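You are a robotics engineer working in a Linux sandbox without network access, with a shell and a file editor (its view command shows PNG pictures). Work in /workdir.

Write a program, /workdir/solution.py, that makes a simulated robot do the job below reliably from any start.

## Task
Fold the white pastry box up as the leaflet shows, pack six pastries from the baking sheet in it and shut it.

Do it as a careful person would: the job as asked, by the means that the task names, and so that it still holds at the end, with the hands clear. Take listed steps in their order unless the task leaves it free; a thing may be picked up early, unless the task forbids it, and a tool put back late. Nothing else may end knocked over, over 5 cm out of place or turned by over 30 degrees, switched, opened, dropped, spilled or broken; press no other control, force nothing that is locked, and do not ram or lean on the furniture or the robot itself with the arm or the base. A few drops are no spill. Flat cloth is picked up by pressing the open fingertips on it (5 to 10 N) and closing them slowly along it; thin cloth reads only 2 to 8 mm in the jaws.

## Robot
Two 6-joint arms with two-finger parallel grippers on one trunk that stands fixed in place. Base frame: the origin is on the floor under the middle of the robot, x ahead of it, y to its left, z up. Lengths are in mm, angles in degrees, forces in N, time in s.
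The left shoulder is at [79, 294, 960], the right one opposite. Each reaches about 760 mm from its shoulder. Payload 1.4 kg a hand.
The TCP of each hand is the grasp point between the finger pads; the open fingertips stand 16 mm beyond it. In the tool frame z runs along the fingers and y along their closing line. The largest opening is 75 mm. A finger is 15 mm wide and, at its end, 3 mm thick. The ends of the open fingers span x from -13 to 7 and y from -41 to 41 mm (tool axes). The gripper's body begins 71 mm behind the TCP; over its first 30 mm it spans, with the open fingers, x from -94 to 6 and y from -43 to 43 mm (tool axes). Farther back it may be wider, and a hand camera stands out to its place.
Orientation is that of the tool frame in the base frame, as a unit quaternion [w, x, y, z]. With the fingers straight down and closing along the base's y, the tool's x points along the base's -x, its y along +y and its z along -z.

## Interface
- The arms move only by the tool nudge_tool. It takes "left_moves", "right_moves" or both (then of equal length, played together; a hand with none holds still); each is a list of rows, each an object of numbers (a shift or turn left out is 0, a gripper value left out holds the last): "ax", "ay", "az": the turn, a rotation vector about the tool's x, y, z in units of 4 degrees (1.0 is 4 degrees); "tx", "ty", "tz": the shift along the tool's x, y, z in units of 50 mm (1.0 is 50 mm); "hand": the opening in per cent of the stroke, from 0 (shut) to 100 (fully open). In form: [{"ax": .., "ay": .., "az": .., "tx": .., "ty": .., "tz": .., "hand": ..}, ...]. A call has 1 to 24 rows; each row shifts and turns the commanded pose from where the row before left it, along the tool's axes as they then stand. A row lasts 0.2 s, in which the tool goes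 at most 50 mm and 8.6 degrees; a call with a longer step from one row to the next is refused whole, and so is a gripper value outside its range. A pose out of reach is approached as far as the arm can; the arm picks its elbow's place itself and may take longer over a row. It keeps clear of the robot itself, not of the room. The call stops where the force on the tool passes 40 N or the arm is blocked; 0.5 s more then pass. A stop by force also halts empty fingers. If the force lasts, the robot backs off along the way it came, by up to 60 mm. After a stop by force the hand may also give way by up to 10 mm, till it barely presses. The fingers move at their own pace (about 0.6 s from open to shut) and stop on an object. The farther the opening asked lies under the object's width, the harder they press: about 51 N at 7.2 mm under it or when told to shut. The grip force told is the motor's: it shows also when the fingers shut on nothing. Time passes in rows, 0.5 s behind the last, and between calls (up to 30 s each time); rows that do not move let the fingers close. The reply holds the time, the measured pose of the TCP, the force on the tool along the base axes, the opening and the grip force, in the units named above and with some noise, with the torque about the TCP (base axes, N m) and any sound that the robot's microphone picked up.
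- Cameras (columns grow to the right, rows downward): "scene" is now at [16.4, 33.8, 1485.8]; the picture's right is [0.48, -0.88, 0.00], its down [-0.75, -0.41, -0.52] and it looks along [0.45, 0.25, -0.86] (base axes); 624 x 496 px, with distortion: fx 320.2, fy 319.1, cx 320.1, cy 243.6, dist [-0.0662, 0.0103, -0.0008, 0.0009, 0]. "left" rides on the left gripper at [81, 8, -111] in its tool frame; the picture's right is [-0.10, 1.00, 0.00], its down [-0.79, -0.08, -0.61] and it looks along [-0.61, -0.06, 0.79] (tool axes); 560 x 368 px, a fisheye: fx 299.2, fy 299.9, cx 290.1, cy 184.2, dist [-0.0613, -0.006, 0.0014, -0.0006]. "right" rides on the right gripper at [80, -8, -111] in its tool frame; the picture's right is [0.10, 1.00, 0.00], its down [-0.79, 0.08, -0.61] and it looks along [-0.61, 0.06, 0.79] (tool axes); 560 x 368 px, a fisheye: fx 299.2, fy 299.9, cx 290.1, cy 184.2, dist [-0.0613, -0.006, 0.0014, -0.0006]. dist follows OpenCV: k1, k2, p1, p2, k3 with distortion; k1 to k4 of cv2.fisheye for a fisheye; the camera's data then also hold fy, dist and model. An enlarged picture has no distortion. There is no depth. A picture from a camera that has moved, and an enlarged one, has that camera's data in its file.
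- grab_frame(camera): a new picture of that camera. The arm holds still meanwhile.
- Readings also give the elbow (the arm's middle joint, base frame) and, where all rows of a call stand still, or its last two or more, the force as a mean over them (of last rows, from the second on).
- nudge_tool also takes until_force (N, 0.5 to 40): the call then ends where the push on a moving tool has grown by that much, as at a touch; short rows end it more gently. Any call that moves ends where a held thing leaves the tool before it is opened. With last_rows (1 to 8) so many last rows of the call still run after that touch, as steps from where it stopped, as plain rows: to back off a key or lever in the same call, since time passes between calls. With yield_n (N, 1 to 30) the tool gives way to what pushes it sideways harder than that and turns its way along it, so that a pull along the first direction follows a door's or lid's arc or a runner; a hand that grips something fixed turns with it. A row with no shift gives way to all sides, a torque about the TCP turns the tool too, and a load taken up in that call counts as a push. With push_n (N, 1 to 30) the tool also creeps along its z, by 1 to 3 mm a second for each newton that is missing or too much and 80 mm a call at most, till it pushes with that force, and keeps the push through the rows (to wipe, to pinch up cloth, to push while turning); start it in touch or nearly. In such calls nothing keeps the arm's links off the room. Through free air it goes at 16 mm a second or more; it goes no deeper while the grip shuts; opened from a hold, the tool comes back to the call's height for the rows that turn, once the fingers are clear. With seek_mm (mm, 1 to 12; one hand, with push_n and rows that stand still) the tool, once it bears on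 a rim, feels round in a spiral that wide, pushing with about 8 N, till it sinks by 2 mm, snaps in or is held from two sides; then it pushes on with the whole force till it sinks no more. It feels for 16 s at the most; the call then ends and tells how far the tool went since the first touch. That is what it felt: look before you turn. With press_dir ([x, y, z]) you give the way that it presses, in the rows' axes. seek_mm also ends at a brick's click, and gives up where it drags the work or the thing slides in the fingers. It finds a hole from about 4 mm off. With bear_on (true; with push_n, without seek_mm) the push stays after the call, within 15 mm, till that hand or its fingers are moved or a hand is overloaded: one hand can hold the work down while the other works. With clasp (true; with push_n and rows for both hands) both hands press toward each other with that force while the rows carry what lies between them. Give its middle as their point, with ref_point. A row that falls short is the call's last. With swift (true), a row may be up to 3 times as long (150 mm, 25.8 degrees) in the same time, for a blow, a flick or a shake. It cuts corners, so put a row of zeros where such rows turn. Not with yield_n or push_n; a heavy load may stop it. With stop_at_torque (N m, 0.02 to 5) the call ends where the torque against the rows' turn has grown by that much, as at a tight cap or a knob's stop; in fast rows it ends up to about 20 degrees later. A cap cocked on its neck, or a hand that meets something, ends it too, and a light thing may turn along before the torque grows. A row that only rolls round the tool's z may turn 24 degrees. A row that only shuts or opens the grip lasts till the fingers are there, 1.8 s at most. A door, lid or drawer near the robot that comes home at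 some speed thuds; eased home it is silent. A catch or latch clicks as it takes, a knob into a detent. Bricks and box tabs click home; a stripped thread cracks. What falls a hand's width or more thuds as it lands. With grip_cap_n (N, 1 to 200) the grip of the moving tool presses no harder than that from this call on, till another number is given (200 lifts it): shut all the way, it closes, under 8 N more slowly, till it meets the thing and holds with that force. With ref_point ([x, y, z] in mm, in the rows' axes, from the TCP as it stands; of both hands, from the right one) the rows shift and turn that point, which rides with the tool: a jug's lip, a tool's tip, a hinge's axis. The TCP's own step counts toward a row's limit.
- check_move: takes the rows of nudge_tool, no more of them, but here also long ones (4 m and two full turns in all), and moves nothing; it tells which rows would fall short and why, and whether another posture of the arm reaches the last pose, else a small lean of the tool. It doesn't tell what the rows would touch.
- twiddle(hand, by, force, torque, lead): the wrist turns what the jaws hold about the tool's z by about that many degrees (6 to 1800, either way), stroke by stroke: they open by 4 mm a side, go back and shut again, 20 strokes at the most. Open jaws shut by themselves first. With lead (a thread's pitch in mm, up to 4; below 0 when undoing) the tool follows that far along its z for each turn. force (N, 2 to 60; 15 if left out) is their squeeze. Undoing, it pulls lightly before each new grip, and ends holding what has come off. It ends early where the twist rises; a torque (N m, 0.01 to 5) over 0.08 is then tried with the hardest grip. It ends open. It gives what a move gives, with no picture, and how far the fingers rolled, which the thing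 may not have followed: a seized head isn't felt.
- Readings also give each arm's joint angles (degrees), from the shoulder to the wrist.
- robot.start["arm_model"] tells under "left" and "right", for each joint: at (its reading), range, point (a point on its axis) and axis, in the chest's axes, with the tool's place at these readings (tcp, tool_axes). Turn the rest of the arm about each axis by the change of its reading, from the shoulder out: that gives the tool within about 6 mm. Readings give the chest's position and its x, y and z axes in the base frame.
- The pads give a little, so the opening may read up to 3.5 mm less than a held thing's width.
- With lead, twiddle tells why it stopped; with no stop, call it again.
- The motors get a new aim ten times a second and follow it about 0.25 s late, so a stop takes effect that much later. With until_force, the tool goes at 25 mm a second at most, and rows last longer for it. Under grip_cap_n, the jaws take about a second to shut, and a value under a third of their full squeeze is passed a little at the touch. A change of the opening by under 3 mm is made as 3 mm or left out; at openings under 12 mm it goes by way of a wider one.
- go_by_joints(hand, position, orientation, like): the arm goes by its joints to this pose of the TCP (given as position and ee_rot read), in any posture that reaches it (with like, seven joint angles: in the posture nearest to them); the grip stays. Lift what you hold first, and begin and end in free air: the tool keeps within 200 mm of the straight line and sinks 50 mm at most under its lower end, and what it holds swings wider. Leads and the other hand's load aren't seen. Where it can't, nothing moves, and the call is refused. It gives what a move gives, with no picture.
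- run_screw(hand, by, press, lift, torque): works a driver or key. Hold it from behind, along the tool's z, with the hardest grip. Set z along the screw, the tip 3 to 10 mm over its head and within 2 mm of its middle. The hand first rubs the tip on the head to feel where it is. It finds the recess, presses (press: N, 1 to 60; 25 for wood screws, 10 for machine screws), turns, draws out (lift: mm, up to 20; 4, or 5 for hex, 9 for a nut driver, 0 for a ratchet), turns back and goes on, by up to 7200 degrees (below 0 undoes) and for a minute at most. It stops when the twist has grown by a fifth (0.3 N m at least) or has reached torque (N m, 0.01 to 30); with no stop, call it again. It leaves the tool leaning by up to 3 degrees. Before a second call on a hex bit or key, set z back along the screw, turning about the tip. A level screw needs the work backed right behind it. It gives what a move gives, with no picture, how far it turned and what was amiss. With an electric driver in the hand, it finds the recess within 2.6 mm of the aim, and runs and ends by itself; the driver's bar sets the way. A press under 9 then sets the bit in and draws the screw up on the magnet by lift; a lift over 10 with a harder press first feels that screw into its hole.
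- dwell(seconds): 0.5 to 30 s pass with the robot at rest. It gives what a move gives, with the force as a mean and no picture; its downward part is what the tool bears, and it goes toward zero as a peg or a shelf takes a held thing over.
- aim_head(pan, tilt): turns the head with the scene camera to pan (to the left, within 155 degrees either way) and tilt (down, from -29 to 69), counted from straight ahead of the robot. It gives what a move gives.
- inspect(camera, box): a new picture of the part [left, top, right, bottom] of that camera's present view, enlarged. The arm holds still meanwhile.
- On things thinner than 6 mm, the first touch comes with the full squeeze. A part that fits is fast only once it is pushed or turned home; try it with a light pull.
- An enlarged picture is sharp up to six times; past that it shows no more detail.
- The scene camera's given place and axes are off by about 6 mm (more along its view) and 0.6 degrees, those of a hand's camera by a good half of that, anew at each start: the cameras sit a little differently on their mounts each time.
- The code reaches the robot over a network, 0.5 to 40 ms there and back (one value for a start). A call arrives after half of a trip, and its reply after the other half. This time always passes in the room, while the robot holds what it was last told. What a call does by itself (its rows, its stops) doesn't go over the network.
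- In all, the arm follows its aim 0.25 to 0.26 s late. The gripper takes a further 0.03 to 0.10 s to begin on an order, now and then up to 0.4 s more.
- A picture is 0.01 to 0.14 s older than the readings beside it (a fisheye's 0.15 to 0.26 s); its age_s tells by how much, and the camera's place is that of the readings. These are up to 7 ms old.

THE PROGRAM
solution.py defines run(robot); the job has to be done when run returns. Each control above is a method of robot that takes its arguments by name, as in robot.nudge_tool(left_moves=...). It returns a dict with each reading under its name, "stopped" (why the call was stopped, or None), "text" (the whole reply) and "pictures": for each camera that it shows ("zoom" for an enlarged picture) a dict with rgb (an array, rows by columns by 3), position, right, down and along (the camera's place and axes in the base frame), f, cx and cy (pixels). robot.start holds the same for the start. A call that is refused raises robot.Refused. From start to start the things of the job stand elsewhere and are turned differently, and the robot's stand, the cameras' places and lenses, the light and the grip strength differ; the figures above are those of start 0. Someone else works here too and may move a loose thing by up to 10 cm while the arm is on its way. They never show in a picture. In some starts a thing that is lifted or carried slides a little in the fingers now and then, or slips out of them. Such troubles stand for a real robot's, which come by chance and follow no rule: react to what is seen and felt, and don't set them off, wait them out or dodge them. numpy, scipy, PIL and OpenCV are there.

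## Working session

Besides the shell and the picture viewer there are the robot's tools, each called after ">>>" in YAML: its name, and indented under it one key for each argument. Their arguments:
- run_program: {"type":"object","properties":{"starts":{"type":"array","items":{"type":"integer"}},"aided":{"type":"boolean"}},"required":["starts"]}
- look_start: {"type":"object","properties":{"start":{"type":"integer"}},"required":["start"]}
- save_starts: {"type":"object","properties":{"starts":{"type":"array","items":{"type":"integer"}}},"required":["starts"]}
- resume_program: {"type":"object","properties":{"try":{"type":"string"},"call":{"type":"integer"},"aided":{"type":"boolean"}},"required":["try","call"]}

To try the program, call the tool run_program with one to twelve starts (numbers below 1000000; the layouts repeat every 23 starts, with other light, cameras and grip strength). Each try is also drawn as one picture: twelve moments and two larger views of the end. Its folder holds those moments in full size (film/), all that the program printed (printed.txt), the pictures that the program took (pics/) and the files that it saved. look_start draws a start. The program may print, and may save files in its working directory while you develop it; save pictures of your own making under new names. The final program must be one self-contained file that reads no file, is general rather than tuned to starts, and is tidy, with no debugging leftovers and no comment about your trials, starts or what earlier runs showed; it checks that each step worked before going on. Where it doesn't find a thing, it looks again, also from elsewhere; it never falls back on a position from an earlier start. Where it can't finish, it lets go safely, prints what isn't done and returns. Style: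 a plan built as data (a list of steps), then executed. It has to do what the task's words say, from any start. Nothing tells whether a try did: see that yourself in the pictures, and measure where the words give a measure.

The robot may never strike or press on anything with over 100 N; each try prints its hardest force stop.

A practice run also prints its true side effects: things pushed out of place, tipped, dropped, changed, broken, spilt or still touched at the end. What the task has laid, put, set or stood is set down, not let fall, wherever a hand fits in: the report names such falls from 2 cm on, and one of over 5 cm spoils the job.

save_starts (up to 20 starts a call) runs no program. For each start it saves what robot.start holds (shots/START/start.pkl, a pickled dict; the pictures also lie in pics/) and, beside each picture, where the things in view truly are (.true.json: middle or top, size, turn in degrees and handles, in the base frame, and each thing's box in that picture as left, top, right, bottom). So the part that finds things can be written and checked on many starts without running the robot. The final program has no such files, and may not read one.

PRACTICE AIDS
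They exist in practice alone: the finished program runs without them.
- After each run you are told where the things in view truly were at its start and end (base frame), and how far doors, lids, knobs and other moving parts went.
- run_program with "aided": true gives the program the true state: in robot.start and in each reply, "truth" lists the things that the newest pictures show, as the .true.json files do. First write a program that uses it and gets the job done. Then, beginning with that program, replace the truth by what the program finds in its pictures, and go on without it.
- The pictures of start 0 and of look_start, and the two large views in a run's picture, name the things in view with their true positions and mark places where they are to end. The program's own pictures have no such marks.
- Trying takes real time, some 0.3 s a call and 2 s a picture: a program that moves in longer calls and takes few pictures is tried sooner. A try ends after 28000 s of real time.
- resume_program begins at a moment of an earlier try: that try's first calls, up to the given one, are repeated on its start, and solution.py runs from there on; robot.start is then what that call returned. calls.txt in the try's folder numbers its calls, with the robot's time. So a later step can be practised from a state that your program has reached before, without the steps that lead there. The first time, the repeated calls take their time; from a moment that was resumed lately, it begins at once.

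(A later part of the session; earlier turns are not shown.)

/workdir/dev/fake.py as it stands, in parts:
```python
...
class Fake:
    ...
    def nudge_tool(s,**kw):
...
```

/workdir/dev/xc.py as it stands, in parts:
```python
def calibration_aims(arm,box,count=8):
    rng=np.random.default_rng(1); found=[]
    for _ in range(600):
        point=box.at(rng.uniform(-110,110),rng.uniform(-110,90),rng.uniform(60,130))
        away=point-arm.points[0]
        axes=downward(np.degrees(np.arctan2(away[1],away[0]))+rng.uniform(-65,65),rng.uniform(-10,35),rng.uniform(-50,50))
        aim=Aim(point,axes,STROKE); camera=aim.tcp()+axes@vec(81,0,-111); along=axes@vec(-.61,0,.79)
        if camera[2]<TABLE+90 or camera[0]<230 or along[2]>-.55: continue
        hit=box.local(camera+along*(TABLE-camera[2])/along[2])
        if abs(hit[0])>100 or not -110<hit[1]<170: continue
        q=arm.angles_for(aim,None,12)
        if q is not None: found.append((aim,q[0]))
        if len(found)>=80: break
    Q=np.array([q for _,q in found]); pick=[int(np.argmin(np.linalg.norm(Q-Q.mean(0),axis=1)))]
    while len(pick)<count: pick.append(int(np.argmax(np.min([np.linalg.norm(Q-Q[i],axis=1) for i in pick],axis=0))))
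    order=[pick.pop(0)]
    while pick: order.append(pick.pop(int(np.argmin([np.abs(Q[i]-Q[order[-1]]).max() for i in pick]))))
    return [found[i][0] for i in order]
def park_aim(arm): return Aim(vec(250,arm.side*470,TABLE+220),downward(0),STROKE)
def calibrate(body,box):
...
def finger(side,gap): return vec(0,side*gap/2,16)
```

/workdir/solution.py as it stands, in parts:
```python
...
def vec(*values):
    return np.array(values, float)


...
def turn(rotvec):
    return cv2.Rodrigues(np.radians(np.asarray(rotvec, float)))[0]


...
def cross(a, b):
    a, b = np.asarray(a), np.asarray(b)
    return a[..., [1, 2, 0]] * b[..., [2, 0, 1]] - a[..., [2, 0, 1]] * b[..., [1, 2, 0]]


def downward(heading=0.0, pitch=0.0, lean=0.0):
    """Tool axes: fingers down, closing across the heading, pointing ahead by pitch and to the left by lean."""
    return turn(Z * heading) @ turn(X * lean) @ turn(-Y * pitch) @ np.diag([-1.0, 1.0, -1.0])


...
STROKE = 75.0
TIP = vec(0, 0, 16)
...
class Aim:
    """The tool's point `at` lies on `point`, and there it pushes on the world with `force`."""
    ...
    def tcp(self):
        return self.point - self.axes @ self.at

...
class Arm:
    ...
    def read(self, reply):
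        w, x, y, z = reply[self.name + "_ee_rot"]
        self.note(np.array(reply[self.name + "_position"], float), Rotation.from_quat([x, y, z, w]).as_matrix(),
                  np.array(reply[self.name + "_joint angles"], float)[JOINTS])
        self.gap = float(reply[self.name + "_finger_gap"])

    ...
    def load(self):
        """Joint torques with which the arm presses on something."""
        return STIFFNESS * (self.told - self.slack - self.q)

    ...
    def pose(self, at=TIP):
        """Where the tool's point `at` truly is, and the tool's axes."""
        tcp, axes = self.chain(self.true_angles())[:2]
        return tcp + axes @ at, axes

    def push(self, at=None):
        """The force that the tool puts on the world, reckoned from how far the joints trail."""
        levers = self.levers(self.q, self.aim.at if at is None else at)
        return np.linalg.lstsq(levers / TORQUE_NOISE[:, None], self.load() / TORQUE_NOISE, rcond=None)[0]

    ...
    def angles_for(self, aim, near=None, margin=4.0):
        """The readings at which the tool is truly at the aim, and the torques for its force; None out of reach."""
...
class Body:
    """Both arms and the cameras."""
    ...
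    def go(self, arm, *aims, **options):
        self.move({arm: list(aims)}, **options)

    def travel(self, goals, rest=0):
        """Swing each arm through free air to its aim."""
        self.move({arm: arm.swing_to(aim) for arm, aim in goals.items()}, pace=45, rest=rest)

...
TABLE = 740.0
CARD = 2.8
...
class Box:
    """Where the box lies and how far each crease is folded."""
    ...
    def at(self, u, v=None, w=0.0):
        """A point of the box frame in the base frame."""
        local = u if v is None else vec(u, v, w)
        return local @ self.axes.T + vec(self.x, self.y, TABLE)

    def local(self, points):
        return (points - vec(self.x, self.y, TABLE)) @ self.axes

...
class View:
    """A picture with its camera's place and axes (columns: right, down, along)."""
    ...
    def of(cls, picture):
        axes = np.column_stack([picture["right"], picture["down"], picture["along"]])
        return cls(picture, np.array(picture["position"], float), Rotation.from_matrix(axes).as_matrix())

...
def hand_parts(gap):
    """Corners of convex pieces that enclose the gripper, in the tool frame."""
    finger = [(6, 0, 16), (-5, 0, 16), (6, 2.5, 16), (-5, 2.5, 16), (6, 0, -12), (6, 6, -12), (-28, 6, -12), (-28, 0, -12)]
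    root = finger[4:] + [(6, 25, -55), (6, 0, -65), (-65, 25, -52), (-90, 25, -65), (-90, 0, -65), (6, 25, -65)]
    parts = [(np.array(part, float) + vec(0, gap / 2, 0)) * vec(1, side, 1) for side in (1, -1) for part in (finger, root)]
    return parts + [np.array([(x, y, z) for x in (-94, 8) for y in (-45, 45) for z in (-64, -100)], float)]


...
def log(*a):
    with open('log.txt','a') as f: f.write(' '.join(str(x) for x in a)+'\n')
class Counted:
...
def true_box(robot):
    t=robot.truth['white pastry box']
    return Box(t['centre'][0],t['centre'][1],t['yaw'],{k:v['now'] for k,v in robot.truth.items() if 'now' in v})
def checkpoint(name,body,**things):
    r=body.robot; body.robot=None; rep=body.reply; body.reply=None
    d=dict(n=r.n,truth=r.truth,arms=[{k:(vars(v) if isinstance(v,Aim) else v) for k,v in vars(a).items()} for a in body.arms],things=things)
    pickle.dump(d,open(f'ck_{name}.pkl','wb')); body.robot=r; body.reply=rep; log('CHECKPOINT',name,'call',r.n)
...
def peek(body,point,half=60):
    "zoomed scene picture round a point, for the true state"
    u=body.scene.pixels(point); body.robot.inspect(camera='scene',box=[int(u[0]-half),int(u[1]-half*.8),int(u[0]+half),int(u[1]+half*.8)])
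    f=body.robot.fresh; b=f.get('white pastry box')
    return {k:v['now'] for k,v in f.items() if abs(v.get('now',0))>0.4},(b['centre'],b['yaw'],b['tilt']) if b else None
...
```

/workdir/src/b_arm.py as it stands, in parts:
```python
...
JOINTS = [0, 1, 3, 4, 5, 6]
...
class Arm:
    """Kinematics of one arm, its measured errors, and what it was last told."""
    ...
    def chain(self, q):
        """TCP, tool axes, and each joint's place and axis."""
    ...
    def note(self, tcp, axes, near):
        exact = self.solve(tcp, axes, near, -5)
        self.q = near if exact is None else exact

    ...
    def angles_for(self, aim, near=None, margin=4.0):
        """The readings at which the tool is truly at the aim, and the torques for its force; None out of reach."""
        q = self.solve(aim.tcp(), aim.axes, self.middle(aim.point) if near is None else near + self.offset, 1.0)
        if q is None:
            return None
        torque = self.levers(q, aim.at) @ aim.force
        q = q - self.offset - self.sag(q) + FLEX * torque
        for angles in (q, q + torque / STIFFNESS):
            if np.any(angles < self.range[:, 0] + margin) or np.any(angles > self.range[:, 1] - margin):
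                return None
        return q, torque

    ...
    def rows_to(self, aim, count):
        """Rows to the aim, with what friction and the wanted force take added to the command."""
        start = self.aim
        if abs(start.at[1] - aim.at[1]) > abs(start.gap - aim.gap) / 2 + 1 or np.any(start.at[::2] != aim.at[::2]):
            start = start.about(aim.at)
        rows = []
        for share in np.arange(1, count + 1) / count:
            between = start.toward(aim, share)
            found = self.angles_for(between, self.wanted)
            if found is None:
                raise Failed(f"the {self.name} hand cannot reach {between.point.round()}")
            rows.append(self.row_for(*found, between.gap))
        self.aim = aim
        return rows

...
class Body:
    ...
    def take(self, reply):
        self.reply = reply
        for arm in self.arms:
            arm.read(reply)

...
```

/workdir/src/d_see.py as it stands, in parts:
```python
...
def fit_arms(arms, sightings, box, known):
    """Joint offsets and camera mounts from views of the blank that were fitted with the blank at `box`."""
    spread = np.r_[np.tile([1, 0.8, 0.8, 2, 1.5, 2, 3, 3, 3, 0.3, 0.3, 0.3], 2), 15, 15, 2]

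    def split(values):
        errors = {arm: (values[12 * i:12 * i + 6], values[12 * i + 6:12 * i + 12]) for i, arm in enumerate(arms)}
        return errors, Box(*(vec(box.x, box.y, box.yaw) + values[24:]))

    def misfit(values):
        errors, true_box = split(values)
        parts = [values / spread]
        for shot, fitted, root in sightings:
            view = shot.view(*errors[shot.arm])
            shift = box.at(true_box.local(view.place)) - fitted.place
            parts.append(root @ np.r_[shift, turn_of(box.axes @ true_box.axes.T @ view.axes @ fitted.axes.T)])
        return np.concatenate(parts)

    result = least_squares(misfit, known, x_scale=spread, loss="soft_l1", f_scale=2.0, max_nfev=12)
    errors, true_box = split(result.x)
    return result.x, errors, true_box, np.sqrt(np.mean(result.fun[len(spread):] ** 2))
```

```bash
cd /workdir/dev; python3 - <<'E'
s=open('xc.py').read()
a=s.index("        point=box.at(rng"); b=s.index("        q=arm.angles_for")
s=s[:a]+'''        seen=box.at(rng.uniform(-60,60),rng.uniform(-110,110),0); away=seen-arm.points[0]
        axes=downward(np.degrees(np.arctan2(away[1],away[0]))+rng.uniform(-75,75),rng.uniform(-20,30),rng.uniform(-50,50))
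        along=axes@arm.camera[1][:,2]; camera=seen-along*rng.uniform(220,330)
        aim=Aim(camera+axes@(TIP-arm.camera[0]),axes,STROKE)
        hand=np.vstack(hand_parts(STROKE)+[arm.camera[0],vec(-44,0,-180)])@axes.T+aim.tcp()
        if hand[:,2].min()<TABLE+55 or hand[:,0].min()<210 or hand[:,0].max()>600 or along[2]>-.55: continue
'''+s[b:]
s=s.replace("range(600)","range(1500)")
open('xc.py','w').write(s)
E
cat > x1.py <<'E'
def pinch_test(body,box,sg,over):
    L=body.left
    out=box.axes@X*sg; ax=cross(out,Z); ub=90; g=144.6-ub; P=box.at(sg*ub,0,CARD)
    best=None
    for hd in(90,-90):
      for pitch in(0,10,20,-10):
        R0=downward(box.yaw+hd+90+90,pitch) if 0 else downward(box.yaw+hd,pitch); s=np.sign(R0[:,1]@out)
        qs=[L.angles_for(Aim(P,turn(ax*phi)@R0,g,finger(-s,g),-Z*15)) for phi in(-4,25,50)]
        if all(q is not None for q in qs) and best is None: best=R0,s; log('use',hd,pitch,[q[0] for q in qs])
    R0,s=best
    def A(phi,gap,geo,N,dz=0): return Aim(P+Z*dz,turn(ax*phi)@R0,gap,finger(-s,geo),-Z*N)
    def rep(tag):
        log(tag,'gap',L.gap,'grip',body.reply['left_gripper_force'],'base f',box.local(L.pose(finger(-s,L.gap))[0]),'edge f',box.local(L.pose(finger(s,L.gap))[0]),'F',box.axes.T@L.push(),*peek(body,box.at(sg*110,0,10)))
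    body.travel({L:A(-3,g+6,g,0,70)})
    body.go(L,A(-3,g+6,g,0,10)); rep('hover')
    body.go(L,A(-4,g+6,g,0),A(-4,g+6,g,15),pace=4); rep('press')
    body.go(L,A(-4,g-15,g,15),rest=5,grip_cap_n=10); rep('grip')
    for phi in(5,15,25,35,50):
        body.go(L,A(phi,g-15,g,15),pace=8); rep(f'phi {phi}')
    body.go(L,A(50,75,75,10),rest=3); rep('open')
    body.go(L,A(0,75,75,10),pace=10); rep('upright')
    body.go(L,A(0,75,75,0,80)); rep('away')
def run(robot):
    t0=time.time()
    body=Body(Counted(robot)); box=true_box(body.robot); log(box)
    body.travel({a:park_aim(a) for a in body.arms})
    body.robot.aim_head(pan=15,tilt=60)
    box=calibrate(body,Box(box.x,box.y,box.yaw)); log('real',time.time()-t0,'sim',body.reply['time_s'])
    sc=body.robot.grab_frame(camera='scene')['pictures']['scene']; body.scene=View.of(sc)
    checkpoint('cal',body,box=(box.x,box.y,box.yaw),scene=sc)
    pinch_test(body,box,1,0)
    pinch_test(body,box,-1,0)
    L=body.left
    body.travel({L:park_aim(L)}); log(peek(body,box.at(0,0,0),100))
    r=body.robot.nudge_tool(left_moves=[{'tx':-.9}]*12); log(r['text'])
    r=body.robot.nudge_tool(left_moves=[{'tx':.5}]*2); log(r['text'])
E
./mk xc.py x1.py; cd ..; python3 - <<'E'
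import sys,time,json; sys.path.insert(0,'dev'); from fake import *
exec(open('solution.py').read())
f=Fake(8); body=Body(f); t=[t for t in json.load(open('shots/8/pics/000_scene.true.json'))['things'] if t['name']=='white pastry box'][0]; print(t); box=Box(*t['centre'][:2],t['yaw'])
for arm in body.arms:
    for a in calibration_aims(arm,box): body.travel({arm:a}); print(arm.wanted,a.point,f.rows)
L=body.left
for sg in(1,-1):
    out=box.axes@X*sg; ax=cross(out,Z); ub=90; g=144.6-ub; P=box.at(sg*ub,0,CARD)
    for hd in(90,-90):
      for pitch in(0,20):
        R0=downward(box.yaw+hd,pitch); s=np.sign(R0[:,1]@out)
        print(sg,hd,pitch,[(q[0] if q else None) for q in [L.angles_for(Aim(P,turn(ax*phi)@R0,g,finger(-s,g),-Z*15)) for phi in(-4,25,50)]])
E
```

```text
built
{'name': 'white pastry box', 'centre': [460.0, 289.0, 741.0], 'size': [203.0, 153.0, 3.0], 'yaw': -4.0, 'tilt': 0, 'foot_top_z': [740.0, 743.0], 'box': [233, 166, 318, 236]}
[  5.1  10.6 118.3  49.9  98.4  11.4] [317.5 295.  853.6] 4
[ 25.5  12.5 139.7  15.1 138.1 -28.4] [344.7 329.7 842.4] 16
[ 19.9  27.5  98.5  52.6 111.4 -50.9] [423.3 272.8 862.7] 24
[-16.2  47.   70.9  73.6  85.6 -80.4] [433.  438.4 820.8] 32
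[-29.4  26.9 111.4  60.7  56.8 -34.7] [301.7 346.5 834.1] 44
[ -5.5 -16.7 152.3  14.4  95.6 -70.2] [320.7 384.1 851.5] 59
[  8.8  -1.5 139.4  22.   80.7  70.2] [334.7 186.4 841.6] 83
[-2.8 32.7 81.4 62.5 86.1 79.8] [477.7 265.3 879. ] 88
[49.8 52.2 61.4 47.2 91.7 -5. ] [400.2  87.7 815.1] 105
[40.5 40.  87.8 32.1 58.8 32.1] [332.8  82.8 835.4] 113
[54.  50.2 68.4 37.7 86.2 72.4] [340.5 177.1 817.7] 121
[37.1 62.2 47.3 57.1 48.4 39.6] [383.9 122.2 855.6] 129
[57.5 73.9 22.9 53.7 82.4 73.9] [344.1 267.7 829.4] 135
[ 66.4  61.4  48.6  43.5 120.6 -55.8] [401.6 174.  847.8] 157
[ 61.5  54.2  75.8   2.4 111.3 -71.4] [445.6 190.8 827.1] 161
[ 39.   60.3  44.4  58.9  74.6 -80.5] [494.3  59.6 824.6] 171
1 90 0 [None, array([-3.9, 46.3, 95.1, 13.7, 86.9, 82.7]), array([ -5.4,  42.9, 123.3, -35.5,  83. ,  83.7])]
1 90 20 [None, array([  4.5,  44.8,  97. ,  13.3, 110.1,  90.5]), array([  4.6,  41.6, 125.6, -36.6, 110.4,  90.3])]
1 -90 0 [None, array([  7.5,  45.7,  96.3,  12.9,  91.3, -86.7]), array([  8.2,  42.5, 124.5, -36.5,  93. , -87.1])]
1 -90 20 [None, array([ -1. ,  45.3,  95.8,  15.5,  68.1, -94.8]), array([ -1.9,  41.6, 124.8, -34.4,  65.6, -94. ])]
-1 90 0 [array([ -8.7,  23.4, 134.8,  17.9,  89.4,  77.3]), array([-5.6, 44.1, 99.2, 60.7, 94.2, 81.4]), None]
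-1 90 20 [array([  4.9,  21.5, 136.3,  18.5, 110. ,  90.8]), array([  4.6,  43.2, 100. ,  61.3, 109.6,  90.7]), None]
-1 -90 0 [array([  9.7,  22.6, 136.2,  17.3,  90.1, -84.3]), array([  8.3,  43.5, 100.5,  60.3,  88. , -86.2]), None]
-1 -90 20 [array([ -4. ,  22.4, 134.8,  21.7,  69.8, -98.4]), array([ -2. ,  43.9,  98.8,  63.4,  72.7, -95.7]), None]
```

>>> run_program:
  starts: [20]
  aided: true

```text
start 20: the program crashed; ended at 0 s after 0 calls; force stops 0; side effects: none; picture: runs/019_start20/film.png
truly, at the start (base frame, mm): white pastry box middle [400.0, 192.0, 741.0], turned -70.0 degrees; pastry middle [473.0, -276.0, 753.0], turned -50.0 degrees; white pastry box inside top [402.0, 192.0, 743.0], turned -70.0 degrees; pastry middle [435.0, -173.0, 753.0], turned -81.0 degrees; pastry middle [539.0, -135.0, 753.0], turned -74.0 degrees; pastry middle [468.0, -102.0, 753.0], turned 19.0 degrees; pastry middle [402.0, -243.0, 753.0], turned 92.0 degrees; pastry middle [506.0, -205.0, 753.0], turned 41.0 degrees; white pastry box inner wall middle [261.0, 142.0, 741.0], turned to -0.0 degrees (shut 90.0, open 0.0); white pastry box wall top middle [284.0, 150.0, 741.0], turned to -0.0 degrees (shut 90.0, open 0.0); white pastry box front wall middle [307.0, 159.0, 741.0], turned to -0.0 degrees (shut 90.0, open 0.0); white pastry box right front ear middle [347.0, 42.0, 741.0], turned to 0.0 degrees (shut 90.0, open 0.0); white pastry box right side middle [441.0, 76.0, 741.0], turned to 0.0 degrees (shut 90.0, open 0.0); white pastry box left front ear middle [264.0, 274.0, 741.0], turned to -0.0 degrees (shut 90.0, open 0.0); white pastry box left side middle [359.0, 308.0, 741.0], turned to 0.0 degrees (shut 90.0, open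 0.0); white pastry box back wall middle [493.0, 225.0, 741.0], turned to -0.0 degrees (shut 90.0, open 0.0)
truly, at the end (base frame, mm): white pastry box middle [400.0, 192.0, 741.0], turned -70.0 degrees; pastry middle [473.0, -276.0, 753.0], turned -50.0 degrees; white pastry box inside top [402.0, 192.0, 743.0], turned -70.0 degrees; pastry middle [435.0, -173.0, 753.0], turned -81.0 degrees; pastry middle [539.0, -135.0, 753.0], turned -74.0 degrees; pastry middle [468.0, -102.0, 753.0], turned 19.0 degrees; pastry middle [402.0, -243.0, 753.0], turned 92.0 degrees; pastry middle [506.0, -205.0, 753.0], turned 41.0 degrees; white pastry box inner wall middle [261.0, 142.0, 741.0], turned to -0.0 degrees (shut 90.0, open 0.0); white pastry box wall top middle [284.0, 150.0, 741.0], turned to -0.0 degrees (shut 90.0, open 0.0); white pastry box front wall middle [307.0, 159.0, 741.0], turned to -0.0 degrees (shut 90.0, open 0.0); white pastry box right front ear middle [347.0, 42.0, 741.0], turned to 0.0 degrees (shut 90.0, open 0.0); white pastry box right side middle [441.0, 76.0, 741.0], turned to 0.0 degrees (shut 90.0, open 0.0); white pastry box left front ear middle [264.0, 274.0, 741.0], turned to -0.0 degrees (shut 90.0, open 0.0); white pastry box left side middle [359.0, 308.0, 741.0], turned to 0.0 degrees (shut 90.0, open 0.0); white pastry box back wall middle [493.0, 225.0, 741.0], turned to -0.0 degrees (shut 90.0, open 0.0)
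truly, parts that move: white pastry box inner wall turns from 90 (shut) to 0 (open) degrees: -0 at the start, -0 to -0 on the way, -0 at the end; white pastry box wall top turns from 90 (shut) to 0 (open) degrees: -0 at the start, -0 to -0 on the way, -0 at the end; white pastry box front wall turns from 90 (shut) to 0 (open) degrees: -0 at the start, -0 to -0 on the way, -0 at the end; white pastry box right front ear turns from 90 (shut) to 0 (open) degrees: 0 at the start, 0 to 0 on the way, 0 at the end; white pastry box right side turns from 90 (shut) to 0 (open) degrees: 0 at the start, 0 to 0 on the way, 0 at the end; white pastry box left front ear turns from 90 (shut) to 0 (open) degrees: -0 at the start, -0 to -0 on the way, -0 at the end; white pastry box left side turns from 90 (shut) to 0 (open) degrees: 0 at the start, 0 to 0 on the way, 0 at the end; white pastry box back wall turns from 90 (shut) to 0 (open) degrees: -0 at the start, -0 to -0 on the way, -0 at the end
Traceback (most recent call last):
  File "solution.py", line 723, in run
    body.travel({a:park_aim(a) for a in body.arms})
    ~~~~~~~~~~~^^^^^^^^^^^^^^^^^^^^^^^^^^^^^^^^^^^^
  File "solution.py", line 314, in travel
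    self.move({arm: arm.swing_to(aim) for arm, aim in goals.items()}, pace=45, rest=rest)
    ~~~~~~~~~^^^^^^^^^^^^^^^^^^^^^^^^^^^^^^^^^^^^^^^^^^^^^^^^^^^^^^^^^^^^^^^^^^^^^^^^^^^^
  File "solution.py", line 302, in move
    rows[arm] += arm.rows_to(aim, count)
                 ~~~~~~~~~~~^^^^^^^^^^^^
  File "solution.py", line 228, in rows_to
    raise Failed(f"the {self.name} hand cannot reach {between.point.round()}")
<run_path>.Failed: the left hand cannot reach [275. 117. 995.]
```

```bash
cd /workdir/runs; ls -d 019*; cat 019*/log.txt | cut -c1-300 | grep -v '^right_\|^chest\|^head' | tail -n +18
```

```text
019_start20
```

```bash
cd /workdir/src; python3 - <<'E'
s=open('b_arm.py').read()
s=s.replace("found = self.angles_for(between, self.wanted)","found = self.angles_for(between, self.wanted, 0.8)")
s=s.replace("(self.wanted if near is None else near) + self.offset, 1.0)","XX")
s=s.replace("else near + self.offset, 1.0)","else near + self.offset, -4)")
open('b_arm.py','w').write(s)
s=open('../dev/xc.py').read()
s=s.replace("Aim(vec(250,arm.side*470,TABLE+220),downward(0),STROKE)","Aim(vec(290,arm.side*520,TABLE+200),downward(arm.side*35,15),STROKE)")
open('../dev/xc.py','w').write(s)
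E
cat > ../dev/fake.py <<'E'
import pickle,numpy as np,json,sys,os,time
from scipy.spatial.transform import Rotation as Ro
class Fake:
    "ideal kinematic robot, to try the rows offline"
    class Refused(Exception): pass
    def __init__(s,n,poses=None):
        s.start=pickle.load(open(f'/workdir/shots/{n}/start.pkl','rb')); s.calls=0; s.rows=0
        s.start['truth']=json.load(open(f'/workdir/shots/{n}/pics/000_scene.true.json'))['things']
        s.r=dict(s.start,stopped=None,text=''); s.P={};s.M={}
        for h in('left','right'):
            w,x,y,z=s.r[h+'_ee_rot']; R=Ro.from_quat([x,y,z,w]).as_matrix(); p=np.array(s.r[h+'_position'],float); s.P[h]=[p,R]; c=s.start['pictures'][h]
            s.M[h]={k:R.T@(c[k]-(p if k=='position' else 0)) for k in('position','right','down','along')}
    def nudge_tool(s,**kw):
        s.calls+=1; n=0
        for h in('left','right'):
            p,R=s.P[h]; rows=kw.get(h+'_moves',[]); n=max(n,len(rows)); assert len(rows)<=24
            for r in rows:
                t=np.array([r.get(k,0) for k in('tx','ty','tz')])*50.; a=np.array([r.get(k,0) for k in('ax','ay','az')])*4.
                assert np.linalg.norm(t)<=50 and np.linalg.norm(a)<=8.6,(t,a)
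                p=p+R@t; R=R@Ro.from_rotvec(np.radians(a)).as_matrix()
                if 'hand' in r: s.r[h+'_finger_gap']=r['hand']*.75
            s.P[h]=[p,R]; x,y,z,w=Ro.from_matrix(R).as_quat(); s.r[h+'_position']=p; s.r[h+'_ee_rot']=[w,x,y,z]
        s.rows+=n; s.r['time_s']+=.5+.2*n
        return dict(s.r,pictures={})
    def dwell(s,**k): return dict(s.r,pictures={})
    def aim_head(s,**k): return dict(s.r,pictures={})
    def grab_frame(s,camera):
        c=dict(s.start['pictures'][camera])
        if camera!='scene':
            p,R=s.P[camera]
            for k,v in s.M[camera].items(): c[k]=R@v+(p if k=='position' else 0)
        return dict(pictures={camera:c},truth=s.start['truth'],text='',stopped=None)
    def inspect(s,camera,box): return dict(pictures={'zoom':s.grab_frame(camera)['pictures'][camera]},truth=s.start['truth'],text='',stopped=None)
if __name__=='__main__':
    os.makedirs('/tmp/dry',exist_ok=True); os.chdir('/tmp/dry'); open('log.txt','w')
    exec(open('/workdir/solution.py').read())
    def _read(self,reply):
        w,x,y,z=reply[self.name+'_ee_rot']; self.note(np.array(reply[self.name+'_position'],float),Rotation.from_quat([x,y,z,w]).as_matrix(),self.told if hasattr(self,'told') else np.array(reply[self.name+'_joint angles'],float)[JOINTS]); self.gap=float(reply[self.name+'_finger_gap'])
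    Arm.read=_read
    f=Fake(int(sys.argv[1])); _restore=restore
    def restore(path,robot):
        b,th=_restore(path,robot)
        for a in b.arms: f.P[a.name]=list(a.chain(a.told)[:2])
        b.take(f.nudge_tool()); return b,th
    t=time.time(); run(f); print('dry ok',f.calls,'calls',f.rows,'rows',round(f.r['time_s']),'s; cpu',round(time.time()-t,1))
E
cd ../dev; sed -i 's/return result.x, errors, true_box, np.sqrt(np.mean(result.fun\[len(spread):\] \*\* 2))/return result.x, errors, true_box, np.sqrt(np.mean(np.r_[0, result.fun[len(spread):]] ** 2))/' ../src/d_see.py; sed -i 's/for hd in(90,-90):/for hd in(90,):/; s/downward(box.yaw+hd+90+90,pitch) if 0 else //' x1.py; ./mk xc.py x1.py; python3 fake.py 20; grep use /tmp/dry/log.txt
```

```text
built
dry ok 51 calls 405 rows 106 s; cpu 3.2
use 90 0 [array([26.8, 59.3, 66.6, 56.1, 92.7, 46.9]), array([ 18. ,  42.9, 100.4,  20.1,  70.9,  40.7]), array([  9.6,  42.3, 117.6, -10.7,  48.8,  41.3])]
use 90 0 [array([ -5. ,  33. , 117.4,  28. ,  86.4,  15.1]), array([  8.9,  41.9, 102. ,  48. , 111.6,  31.4]), array([ 17.4,  60.4,  78.8,  75.5, 127.2,  50.2])]
```

>>> run_program:
  starts: [20]
  aided: true

```text
start 20: the program ran to its end; ended at 127 s after 92 calls; force stops 0; side effects: none; picture: runs/020_start20/film.png
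truly, at the start (base frame, mm): white pastry box middle [400.0, 192.0, 741.0], turned -70.0 degrees; pastry middle [473.0, -276.0, 753.0], turned -50.0 degrees; white pastry box inside top [402.0, 192.0, 743.0], turned -70.0 degrees; pastry middle [435.0, -173.0, 753.0], turned -81.0 degrees; pastry middle [539.0, -135.0, 753.0], turned -74.0 degrees; pastry middle [468.0, -102.0, 753.0], turned 19.0 degrees; pastry middle [402.0, -243.0, 753.0], turned 92.0 degrees; pastry middle [506.0, -205.0, 753.0], turned 41.0 degrees; white pastry box inner wall middle [261.0, 142.0, 741.0], turned to -0.0 degrees (shut 90.0, open 0.0); white pastry box wall top middle [284.0, 150.0, 741.0], turned to -0.0 degrees (shut 90.0, open 0.0); white pastry box front wall middle [307.0, 159.0, 741.0], turned to -0.0 degrees (shut 90.0, open 0.0); white pastry box right front ear middle [347.0, 42.0, 741.0], turned to 0.0 degrees (shut 90.0, open 0.0); white pastry box right side middle [441.0, 76.0, 741.0], turned to 0.0 degrees (shut 90.0, open 0.0); white pastry box left front ear middle [264.0, 274.0, 741.0], turned to -0.0 degrees (shut 90.0, open 0.0); white pastry box left side middle [359.0, 308.0, 741.0], turned to 0.0 degrees (shut 90.0, open 0.0); white pastry box back wall middle [493.0, 225.0, 741.0], turned to -0.0 degrees (shut 90.0, open 0.0)
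truly, at the end (base frame, mm): white pastry box middle [400.0, 192.0, 742.0], turned -70.0 degrees; pastry middle [473.0, -276.0, 753.0], turned -50.0 degrees; white pastry box inside top [401.0, 193.0, 743.0], turned -70.0 degrees; pastry middle [435.0, -173.0, 753.0], turned -81.0 degrees; pastry middle [539.0, -135.0, 753.0], turned -74.0 degrees; pastry middle [468.0, -102.0, 753.0], turned 19.0 degrees; pastry middle [402.0, -243.0, 753.0], turned 92.0 degrees; pastry middle [506.0, -205.0, 753.0], turned 41.0 degrees; white pastry box left back ear middle [451.0, 341.0, 742.0], turned to 0.0 degrees (shut 90.0, open 0.0); white pastry box left side middle [359.0, 308.0, 742.0], turned to 0.1 degrees (shut 90.0, open 0.0); white pastry box left lid wing middle [545.0, 364.0, 742.0], turned to 0.0 degrees (shut 90.0, open 0.0); red t-shirt middle [711.0, 658.0, 778.0], its own corners (two of the hem, then the upper outer ends) [[711.0, 584.0, 741.0], [697.0, 657.0, 741.0], [804.0, 711.0, 741.0], [626.0, 608.0, 741.0]], the middle of its top edge [720.0, 736.0, 747.0], 19% lying open; white pastry box left front ear middle [264.0, 275.0, 742.0], turned to 0.0 degrees (shut 90.0, open 0.0); baking sheet middle [471.0, -189.0, 744.0], turned 65.0 degrees; white pastry box back wall middle [492.0, 225.0, 742.0], turned to 0.0 degrees (shut 90.0, open 0.0)
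truly, parts that move: white pastry box inner wall turns from 90 (shut) to 0 (open) degrees: -0 at the start, -0 to -0 on the way, -0 at the end; white pastry box wall top turns from 90 (shut) to 0 (open) degrees: -0 at the start, -0 to -0 on the way, -0 at the end; white pastry box front wall turns from 90 (shut) to 0 (open) degrees: -0 at the start, -0 to -0 on the way, 0 at the end; white pastry box right front ear turns from 90 (shut) to 0 (open) degrees: 0 at the start, 0 to 0 on the way, 0 at the end; white pastry box right side turns from 90 (shut) to 0 (open) degrees: 0 at the start, 0 to 9.7 on the way, 0 at the end; white pastry box left front ear turns from 90 (shut) to 0 (open) degrees: -0 at the start, -0 to -0 on the way, 0 at the end; white pastry box left side turns from 90 (shut) to 0 (open) degrees: 0 at the start, 0 to 9.5 on the way, 0.1 at the end; white pastry box back wall turns from 90 (shut) to 0 (open) degrees: -0 at the start, -0 to -0 on the way, 0 at the end
```

```bash
cd /workdir/runs; ls -d 020*; cat 020*/log.txt | cut -c1-300 | grep -v '^right_\|^chest\|^head' | tail -n +18
```

```text
020_start20
left [-0.2 -1.1  0.4 -2.  -1.9  1.6] [-4.6 -0.4  6.2 -0.1 -0.1 -0. ]
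right [-1.4 -0.9  0.6  1.2  1.1  2.8] [-2.2  0.1 -1.4  0.3 -0.3  0.1]
box Box(x=np.float64(404.71439054234344), y=np.float64(185.39690071439705), yaw=np.float64(-71.03161842530966), folds={}) rms 0.9679070375131162 n 16
real 99.71963000297546 sim 69.5
CHECKPOINT cal call 42
use 90 0 [array([27.7, 61.9, 63. , 59.7, 94.6, 44.9]), array([19.1, 45.1, 97.9, 23.3, 72.7, 38.8]), array([ 10.8,  44.2, 115.3,  -7.4,  50.6,  39.6])]
hover gap 60.2 grip 0.1 base f [88.7 -3.6  9.3] edge f [148.8  -3.4   6.1] F [-0.2 -0.   1.5] {} ([400.0, 192.0, 741.0], -70.0, 0)
press gap 59.9 grip 0.0 base f [90.4  0.3  4.8] edge f [150.2   0.3   1.7] F [ -1.1   0.2 -15.5] {} ([400.0, 192.0, 741.0], -70.0, 0)
grip gap 51.1 grip 9.7 base f [94.6  0.4  4.5] edge f [145.7   0.4   2. ] F [ -1.2   0.1 -15.3] {} ([401.0, 190.0, 741.0], -70.0, 0)
phi 5 gap 50.9 grip 8.0 base f [93.   2.3  5. ] edge f [143.7   2.5   9.4] F [ -0.7  -0.3 -15.5] {'right side': 9.7} ([401.0, 190.0, 741.0], -70.0, 0)
phi 15 gap 39.3 grip 0.0 base f [94.9  1.2  4.6] edge f [132.9   1.1  14.6] F [ -0.7  -0.4 -15. ] {} ([401.0, 189.0, 741.0], -70.0, 0)
phi 25 gap 39.1 grip 0.0 base f [94.6  1.9  5.5] edge f [130.1   1.7  21.9] F [ -0.7  -0.6 -15. ] {} ([401.0, 189.0, 741.0], -70.0, 0)
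phi 35 gap 39.0 grip 0.1 base f [94.2  2.3  6.1] edge f [126.3   2.2  28.3] F [ -0.7  -0.6 -15. ] {} ([401.0, 189.0, 741.0], -70.0, 0)
phi 50 gap 38.6 grip 0.0 base f [93.5  1.7  6.5] edge f [118.5   1.6  35.9] F [ -1.   -0.7 -14.6] {} ([401.0, 189.0, 741.0], -70.0, 0)
open gap 73.9 grip 0.0 base f [95.1  0.7  6.1] edge f [141.5   0.3  63.6] F [ -1.7  -0.1 -10. ] {} ([401.0, 189.0, 741.0], -70.0, 0)
upright gap 74.7 grip 0.0 base f [95.2  1.   3.8] edge f [169.9   1.2   5.5] F [ -1.1   0.2 -10.2] {} ([401.0, 189.0, 741.0], -70.0, 0)
away gap 74.7 grip 0.0 base f [94.2  0.6 86.3] edge f [168.9   0.7  87.2] F [-0.3  0.1 -1.3] {} ([401.0, 189.0, 742.0], -70.0, 0)
use 90 0 [array([ -3.5,  35. , 115.2,  30.9,  88.3,  13.6]), array([ 10. ,  44.1,  99.5,  51. , 113.5,  29.7]), array([ 18.5,  62.7,  75.8,  78.9, 129.2,  48.3])]
hover gap 59.9 grip 0.0 base f [-90.5  -3.7  11. ] edge f [-150.3   -3.8    7.9] F [-0.1 -0.   1. ] {} ([401.0, 189.0, 742.0], -70.0, 0)
press gap 59.5 grip 0.1 base f [-90.2  -1.4   3.7] edge f [-149.6   -1.3    1. ] F [ -0.   -0.5 -15.2] {} ([401.0, 189.0, 741.0], -70.0, 0)
grip gap 52.8 grip 8.3 base f [-93.   -1.4   3.8] edge f [-145.7   -1.3    1.2] F [ -0.1  -0.5 -15.5] {} ([400.0, 191.0, 741.0], -70.0, 0)
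phi 5 gap 52.6 grip 6.1 base f [-91.5  -1.9   4. ] edge f [-143.9   -1.6    8.3] F [ -0.8  -0.2 -15.9] {'left side': 9.5} ([400.0, 191.0, 741.0], -70.0, 0)
phi 15 gap 39.3 grip 0.0 base f [-93.9  -0.9   4.3] edge f [-131.9   -1.1   14.1] F [ -1.1   0.  -14.8] {} ([400.0, 192.0, 741.0], -70.0, 0)
phi 25 gap 39.1 grip 0.1 base f [-93.2  -1.4   4.8] edge f [-128.7   -1.5   21. ] F [ -1.    0.  -14.6] {} ([400.0, 192.0, 741.0], -70.0, 0)
phi 35 gap 39.0 grip 0.1 base f [-93.4  -1.2   5.3] edge f [-125.6   -1.4   27.3] F [ -0.8   0.  -14.3] {} ([400.0, 192.0, 741.0], -70.0, 0)
phi 50 gap 38.8 grip 0.2 base f [-92.1  -1.6   6.5] edge f [-117.3   -1.9   36.1] F [ -0.8  -0.1 -14.6] {} ([400.0, 192.0, 741.0], -70.0, 0)
open gap 73.9 grip 0.0 base f [-93.2  -0.7   6.1] edge f [-139.3    0.3   63.8] F [ -0.   -0.5 -10.9] {} ([400.0, 192.0, 741.0], -70.0, 0)
upright gap 74.7 grip 0.0 base f [-94.5  -0.9   3.5] edge f [-169.2   -0.4    5.2] F [  0.4  -0.7 -10.3] {} ([400.0, 192.0, 741.0], -70.0, 0)
away gap 74.7 grip 0.2 base f [-90.6  -0.2  84.1] edge f [-165.3    0.1   84. ] F [ 0.2 -0.  -0.9] {} ([400.0, 192.0, 742.0], -70.0, 0)
({}, ([400.0, 192.0, 742.0], -70.0, 0))
time_s: 125.9
left_position: [407.9, 606.1, 999.8]
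left_ee_rot: [0.114, -0.281, 0.952, 0.049]
left_contact_force: [-4.1, -2.8, -1.5]
left_wrist_torque: [0.03, -0.05, -0.03]
left_finger_gap: 74.7
left_gripper_force: 0.0
left_joint angles: [-40.7, 48.9, 0.0, 29.0, 87.7, 89.7, -7.7]
left_elbow: [226.1, 442.8, 1133.1]
left hand out of reach, approached as far as the arm can: row 4 (row 4: joint 4 at its end (1 is at the shoulder); short by 21.0 mm and 0.0 degrees)
left joints allow a turn about the tool's z of: [110.0, -130.0]
time_s: 126.8
left_position: [372.1, 577.2, 983.9]
left_ee_rot: [0.112, -0.282, 0.952, 0.048]
left_contact_force: [4.2, 3.0, 3.1]
left_wrist_torque: [0.01, 0.01, -0.01]
left_finger_gap: 74.7
left_gripper_force: 0.0
left_joint angles: [-40.9, 30.1, 0.0, 64.7, 71.2, 89.7, -7.9]
left_elbow: [175.0, 400.0, 1188.0]
left joints allow a turn about the tool's z of: [110.0, -130.0]
```

```bash
cd /workdir/dev; cat > x1.py <<'E'
def pinch_test(body,box,sg,ub,cap,N,phis,pace):
    L=body.left; log('TEST',sg,ub,cap,N)
    out=box.axes@X*sg; ax=cross(out,Z); g=144.6-ub; P=box.at(sg*ub,0,CARD+1)
    R0=downward(box.yaw+90); s=np.sign(R0[:,1]@out)
    def A(phi,gap,geo,N,dz=0): return Aim(P+Z*dz,turn(ax*phi)@R0,gap,finger(-s,geo),-Z*N)
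    def rep(tag,look=True):
        r=peek(body,box.at(sg*110,0,10)) if look else ({},)
        log(tag,'gap',L.gap,'grip',body.reply['left_gripper_force'],'base f',box.local(L.pose(finger(-s,L.gap))[0]),'edge f',box.local(L.pose(finger(s,L.gap))[0]),'F',box.axes.T@L.push(),'T',L.load()*10,*r); return r[0]
    body.go(L,A(-3,g+5,g+2,0,40))
    body.go(L,A(-3,g+5,g+2,0,8))
    body.go(L,A(-4,g+5,g+2,0),A(-4,g+5,g+2,N),pace=5)
    body.go(L,A(-4,g-15,g,N),rest=4,grip_cap_n=cap); rep('grip',False)
    for phi in phis:
        body.go(L,A(phi,g-15,g,N),pace=pace); r=rep(f'phi {phi}')
        if not r: break
    body.go(L,A(phi,75,g,N),rest=3); rep('open')
    body.go(L,A(0,75,g,0,60)); return rep('away')
def run(robot):
    body,th=restore('/workdir/runs/020_start20/ck_cal.pkl',robot); box=Box(*th['box']); sc=th['scene']; body.scene=View.of(sc)
    body.travel({body.left:Aim(box.at(100,0,80),downward(box.yaw+90),60)})
    sg=1
    for a in((90,15,20,(20,35,50),20),(76,15,20,(12,20,35),20),(76,25,26,(12,20,35),20),(90,8,15,(20,35,50),30)):
        r=pinch_test(body,box,sg,*a)
        if max([0]+[v for k,v in r.items() if ('right' if sg>0 else 'left') in k])>3:
            if sg<0: break
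            sg=-1; body.go(body.left,Aim(box.at(-100,0,80),downward(box.yaw+90),60))
E
./mk xc.py x1.py; python3 fake.py 20
```

```text
built
dry ok 30 calls 143 rows 44 s; cpu 0.2
```

>>> resume_program:
  try: "020_start20"
  call: 42
  aided: true

```text
start 20: the program ran to its end; ended at 124 s after 46 calls; force stops 0; side effects: none; picture: runs/021_start20/film.png
truly, at the start (base frame, mm): white pastry box middle [400.0, 192.0, 741.0], turned -70.0 degrees; pastry middle [473.0, -276.0, 753.0], turned -50.0 degrees; white pastry box inside top [402.0, 192.0, 743.0], turned -70.0 degrees; pastry middle [435.0, -173.0, 753.0], turned -81.0 degrees; pastry middle [539.0, -135.0, 753.0], turned -74.0 degrees; pastry middle [468.0, -102.0, 753.0], turned 19.0 degrees; pastry middle [402.0, -243.0, 753.0], turned 92.0 degrees; pastry middle [506.0, -205.0, 753.0], turned 41.0 degrees; white pastry box inner wall middle [261.0, 142.0, 741.0], turned to -0.0 degrees (shut 90.0, open 0.0); white pastry box wall top middle [284.0, 150.0, 741.0], turned to -0.0 degrees (shut 90.0, open 0.0); white pastry box front wall middle [307.0, 159.0, 741.0], turned to -0.0 degrees (shut 90.0, open 0.0); white pastry box right front ear middle [347.0, 42.0, 741.0], turned to 0.0 degrees (shut 90.0, open 0.0); white pastry box right side middle [441.0, 76.0, 741.0], turned to 0.0 degrees (shut 90.0, open 0.0); white pastry box left front ear middle [264.0, 274.0, 741.0], turned to -0.0 degrees (shut 90.0, open 0.0); white pastry box left side middle [359.0, 308.0, 741.0], turned to 0.0 degrees (shut 90.0, open 0.0); white pastry box back wall middle [493.0, 225.0, 741.0], turned to -0.0 degrees (shut 90.0, open 0.0)
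truly, at the end (base frame, mm): white pastry box middle [393.0, 200.0, 742.0], turned -71.0 degrees; pastry middle [473.0, -276.0, 753.0], turned -50.0 degrees; white pastry box inside top [395.0, 200.0, 743.0], turned -71.0 degrees; pastry middle [435.0, -173.0, 753.0], turned -81.0 degrees; pastry middle [539.0, -135.0, 753.0], turned -74.0 degrees; pastry middle [468.0, -102.0, 753.0], turned 19.0 degrees; pastry middle [402.0, -243.0, 753.0], turned 92.0 degrees; pastry middle [506.0, -205.0, 753.0], turned 41.0 degrees; white pastry box left side middle [354.0, 316.0, 742.0], turned to 0.1 degrees (shut 90.0, open 0.0); white pastry box left front ear middle [259.0, 284.0, 742.0], turned to 0.4 degrees (shut 90.0, open 0.0); white pastry box left back ear middle [447.0, 347.0, 742.0], turned to 0.4 degrees (shut 90.0, open 0.0); white pastry box front wall middle [300.0, 168.0, 742.0], turned to 0.0 degrees (shut 90.0, open 0.0); white pastry box back wall middle [486.0, 231.0, 742.0], turned to 0.0 degrees (shut 90.0, open 0.0); white pastry box wall top middle [276.0, 160.0, 742.0], turned to -0.0 degrees (shut 90.0, open 0.0); white pastry box inner wall middle [253.0, 153.0, 742.0], turned to -0.0 degrees (shut 90.0, open 0.0); white pastry box left lid wing middle [541.0, 369.0, 742.0], turned to 0.0 degrees (shut 90.0, open 0.0)
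truly, parts that move: white pastry box inner wall turns from 90 (shut) to 0 (open) degrees: -0 at the start, -0 to -0 on the way, -0 at the end; white pastry box wall top turns from 90 (shut) to 0 (open) degrees: -0 at the start, -0 to -0 on the way, -0 at the end; white pastry box front wall turns from 90 (shut) to 0 (open) degrees: -0 at the start, -0 to -0 on the way, 0 at the end; white pastry box right front ear turns from 90 (shut) to 0 (open) degrees: 0 at the start, 0 to 0 on the way, 0 at the end; white pastry box right side turns from 90 (shut) to 0 (open) degrees: 0 at the start, 0 to 24 on the way, 8.2 at the end; white pastry box left front ear turns from 90 (shut) to 0 (open) degrees: -0 at the start, -0 to 0.4 on the way, 0.4 at the end; white pastry box left side turns from 90 (shut) to 0 (open) degrees: 0 at the start, -0.1 to 0.1 on the way, 0.1 at the end; white pastry box back wall turns from 90 (shut) to 0 (open) degrees: -0 at the start, -0 to 0.1 on the way, 0 at the end
```

```bash
cd /workdir/runs; cat 021*/log.txt | cut -c1-300
```

```text
TEST 1 90 15 20
grip gap 54.3 grip 10.6 base f [91.4 -0.7  5.4] edge f [145.6  -0.8   2.8] F [ -1.5   0.2 -20.2] T [  4.4  89.1  24.1 -11.6   3.1   1.4] {}
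phi 20 gap 50.4 grip 1.8 base f [91.7  1.3  6.3] edge f [139.1   1.4  23.4] F [ -0.8  -0.2 -20.9] T [-0.1 84.2 41.6  1.1 10.3 -3.2] {'right side': 11.7} ([401.0, 191.0, 741.0], -70.0, 0)
phi 35 gap 38.4 grip 0.0 base f [92.8  1.4  6.8] edge f [124.5   1.2  28.5] F [ -0.5  -0.6 -20.6] T [ 3.2 80.4 38.6  7.6 16.2 -4. ] {'right side': 8.2} ([401.0, 190.0, 741.0], -70.0, 0)
phi 50 gap 38.2 grip 0.0 base f [91.3 -1.2  6.8] edge f [116.2  -1.   35.8] F [  0.1  -0.4 -20.6] T [ 3.5 75.1 37.1 11.1 21.6 -5.9] {'right side': 8.2} ([401.0, 190.0, 741.0], -70.0, 0)
open gap 73.3 grip 0.1 base f [90.9 -2.   6.7] edge f [135.   -2.   65.3] F [ -1.2  -0.1 -23.1] T [ 0.7 84.3 35.1 14.6 26.6 -8.7] {'right side': 8.2} ([401.0, 190.0, 741.0], -70.0, 0)
away gap 75.0 grip 0.0 base f [78.2 -1.1 63.4] edge f [153.2  -1.1  63.1] F [ 0.1 -0.1  0.3] T [-0.5  4.1 -9.3  0.4 -0.3  0. ] {'right side': 8.2} ([394.0, 205.0, 742.0], -72.0, 0)
TEST -1 76 15 20
grip gap 55.5 grip 6.8 base f [-91.8   0.1   4.5] edge f [-147.3    0.1    4.7] F [  1.   -0.8 -21. ] T [-9.2 66.7 33.4 -8.   4.7 -1.7] {}
phi 12 gap 53.8 grip 0.0 base f [-90.   -0.4   5.1] edge f [-142.3   -0.4   17.8] F [ -0.2  -0.7 -19.7] T [  2.   59.6  26.9 -10.5   0.2   2. ] {} ([394.0, 205.0, 741.0], -72.0, 0)
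open gap 73.9 grip 0.1 base f [-90.   -0.9   4.6] edge f [-161.    -0.5   25.1] F [  0.8  -1.  -20.9] T [  5.   61.2  28.8 -12.5  -3.4   2.4] {} ([394.0, 205.0, 741.0], -72.0, 0)
away gap 74.7 grip 0.0 base f [-76.   -8.2  59.5] edge f [-150.7   -8.2   60.3] F [-0.2  0.5  2.7] T [ -1.    1.3 -18.7   0.3  -0.4  -0.1] {} ([393.0, 204.0, 742.0], -72.0, 0)
TEST -1 76 25 26
grip gap 54.9 grip 6.7 base f [-91.6  -5.8   2.3] edge f [-146.5   -5.7    2.4] F [ -0.2  -0.8 -25.6] T [-11.1  80.3  37.  -10.1   8.8  -1.9] {}
phi 12 gap 53.2 grip 0.1 base f [-89.8  -2.8   5.3] edge f [-141.5   -2.4   17.5] F [ -0.9  -0.8 -25.7] T [  1.6  80.5  30.2 -13.2   1.8   3. ] {} ([393.0, 204.0, 741.0], -72.0, 0)
open gap 74.3 grip 0.1 base f [-89.4  -3.2   5.2] edge f [-160.9   -2.9   25.3] F [ -0.1  -1.1 -27.1] T [  6.8  80.8  35.5 -16.   -1.5   2.8] {} ([393.0, 204.0, 741.0], -72.0, 0)
away gap 75.0 grip 0.2 base f [-74.   -5.   62.8] edge f [-149.    -4.6   62.5] F [-0.3  0.3  0.6] T [  1.4   3.2 -10.9   0.    0.6   0.7] {} ([393.0, 203.0, 742.0], -72.0, 0)
TEST -1 90 8 15
grip gap 41.2 grip 5.8 base f [-107.    -2.8    3.8] edge f [-148.2   -2.8    3.9] F [  1.5  -0.6 -15.5] T [-7.6 51.2 18.7 -6.8  0.9 -1.3] {}
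phi 20 gap 39.7 grip 0.0 base f [-105.5   -3.1    4.6] edge f [-142.3   -3.    19.5] F [  0.6  -0.3 -13.4] T [  2.5  38.4  14.3 -11.1  -4.5   2.2] {} ([393.0, 203.0, 741.0], -72.0, 0)
open gap 74.1 grip 0.1 base f [-105.7   -3.1    5. ] edge f [-172.2   -1.4   37.6] F [  2.4  -1.  -16.3] T [  6.7  41.5  20.8 -15.3 -10.7   3.3] {} ([393.0, 203.0, 741.0], -72.0, 0)
away gap 75.0 grip 0.1 base f [-80.5  -5.3  63.7] edge f [-155.5   -4.9   63.8] F [-0.   0.4  0.2] T [-1.3  3.8 -8.1 -0.6  0.2  0.3] {} ([393.0, 200.0, 742.0], -71.0, 0)
```

```bash
cd /workdir/dev; cat > x1.py <<'E'
def pinch_test(body,box,sg,ub,cap,N,top,over):
    L=body.left; log('TEST',sg,ub,cap,N)
    out=box.axes@X*sg; ax=cross(out,Z); g=144.6-ub; P=box.at(sg*ub,0,CARD+1)
    R0=downward(box.yaw+90); s=np.sign(R0[:,1]@out)
    def A(phi,gap,geo,N,dz=0): return Aim(P+Z*dz,turn(ax*phi)@R0,gap,finger(-s,geo),-Z*N)
    def rep(tag,look=True):
        r=peek(body,box.at(sg*110,0,10)) if look else ({},)
        log(tag,'gap',L.gap,'grip',body.reply['left_gripper_force'],'base f',box.local(L.pose(finger(-s,L.gap))[0]),'edge f',box.local(L.pose(finger(s,L.gap))[0]),'F',box.axes.T@L.push(),'T',L.load()*10,*r); return r[0]
    body.go(L,A(-3,g+6,g+2,0,60))
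    body.go(L,A(-3,g+6,g+2,0,8))
    body.go(L,A(-4,g+6,g+2,0),A(-4,g+6,g+2,N),pace=5)
    body.go(L,A(-4,g-15,g,N),rest=4,grip_cap_n=cap); rep('grip',False)
    body.go(L,A(top,g-15,g,N),pace=30); rep('lift')
    body.go(L,A(top,g+8,g,N),A(-4,g+8,g,N),pace=30); rep('back')
    body.go(L,A(-4,g-15,g,N),rest=3); rep('grip2')
    body.go(L,A(over,0,g*.7,N),A(over,0,3,N),pace=30); rep('fold')
    body.go(L,A(over,0,3,8),rest=4); rep('fold')
    body.go(L,A(over,0,3,0),pace=10);
    body.go(L,A(over,30,3,0,2),rest=2); rep('open')
    body.go(L,A(0,30,3,0,8),A(0,30,3,0,70)); rep('away')
    body.take(body.robot.dwell(seconds=10)); rep('later')
def run(robot):
    body,th=restore('/workdir/runs/020_start20/ck_cal.pkl',robot); box=Box(*th['box']); sc=th['scene']; body.scene=View.of(sc)
    body.travel({body.left:Aim(box.at(100,0,80),downward(box.yaw+90),60)})
    pinch_test(body,box,1,95,15,20,30,20)
    t=true_box(body.robot); box=Box(box.x+t.x-400,box.y+t.y-192,box.yaw+t.yaw+70)
    pinch_test(body,box,-1,95,15,20,35,30)
    body.travel({body.left:park_aim(body.left)}); log(peek(body,box.at(0,30,0),90))
    checkpoint('sides',body,box=(box.x,box.y,box.yaw),scene=sc)
E
./mk xc.py x1.py; python3 fake.py 20
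```

```text
built
dry ok 27 calls 144 rows 42 s; cpu 0.2
```

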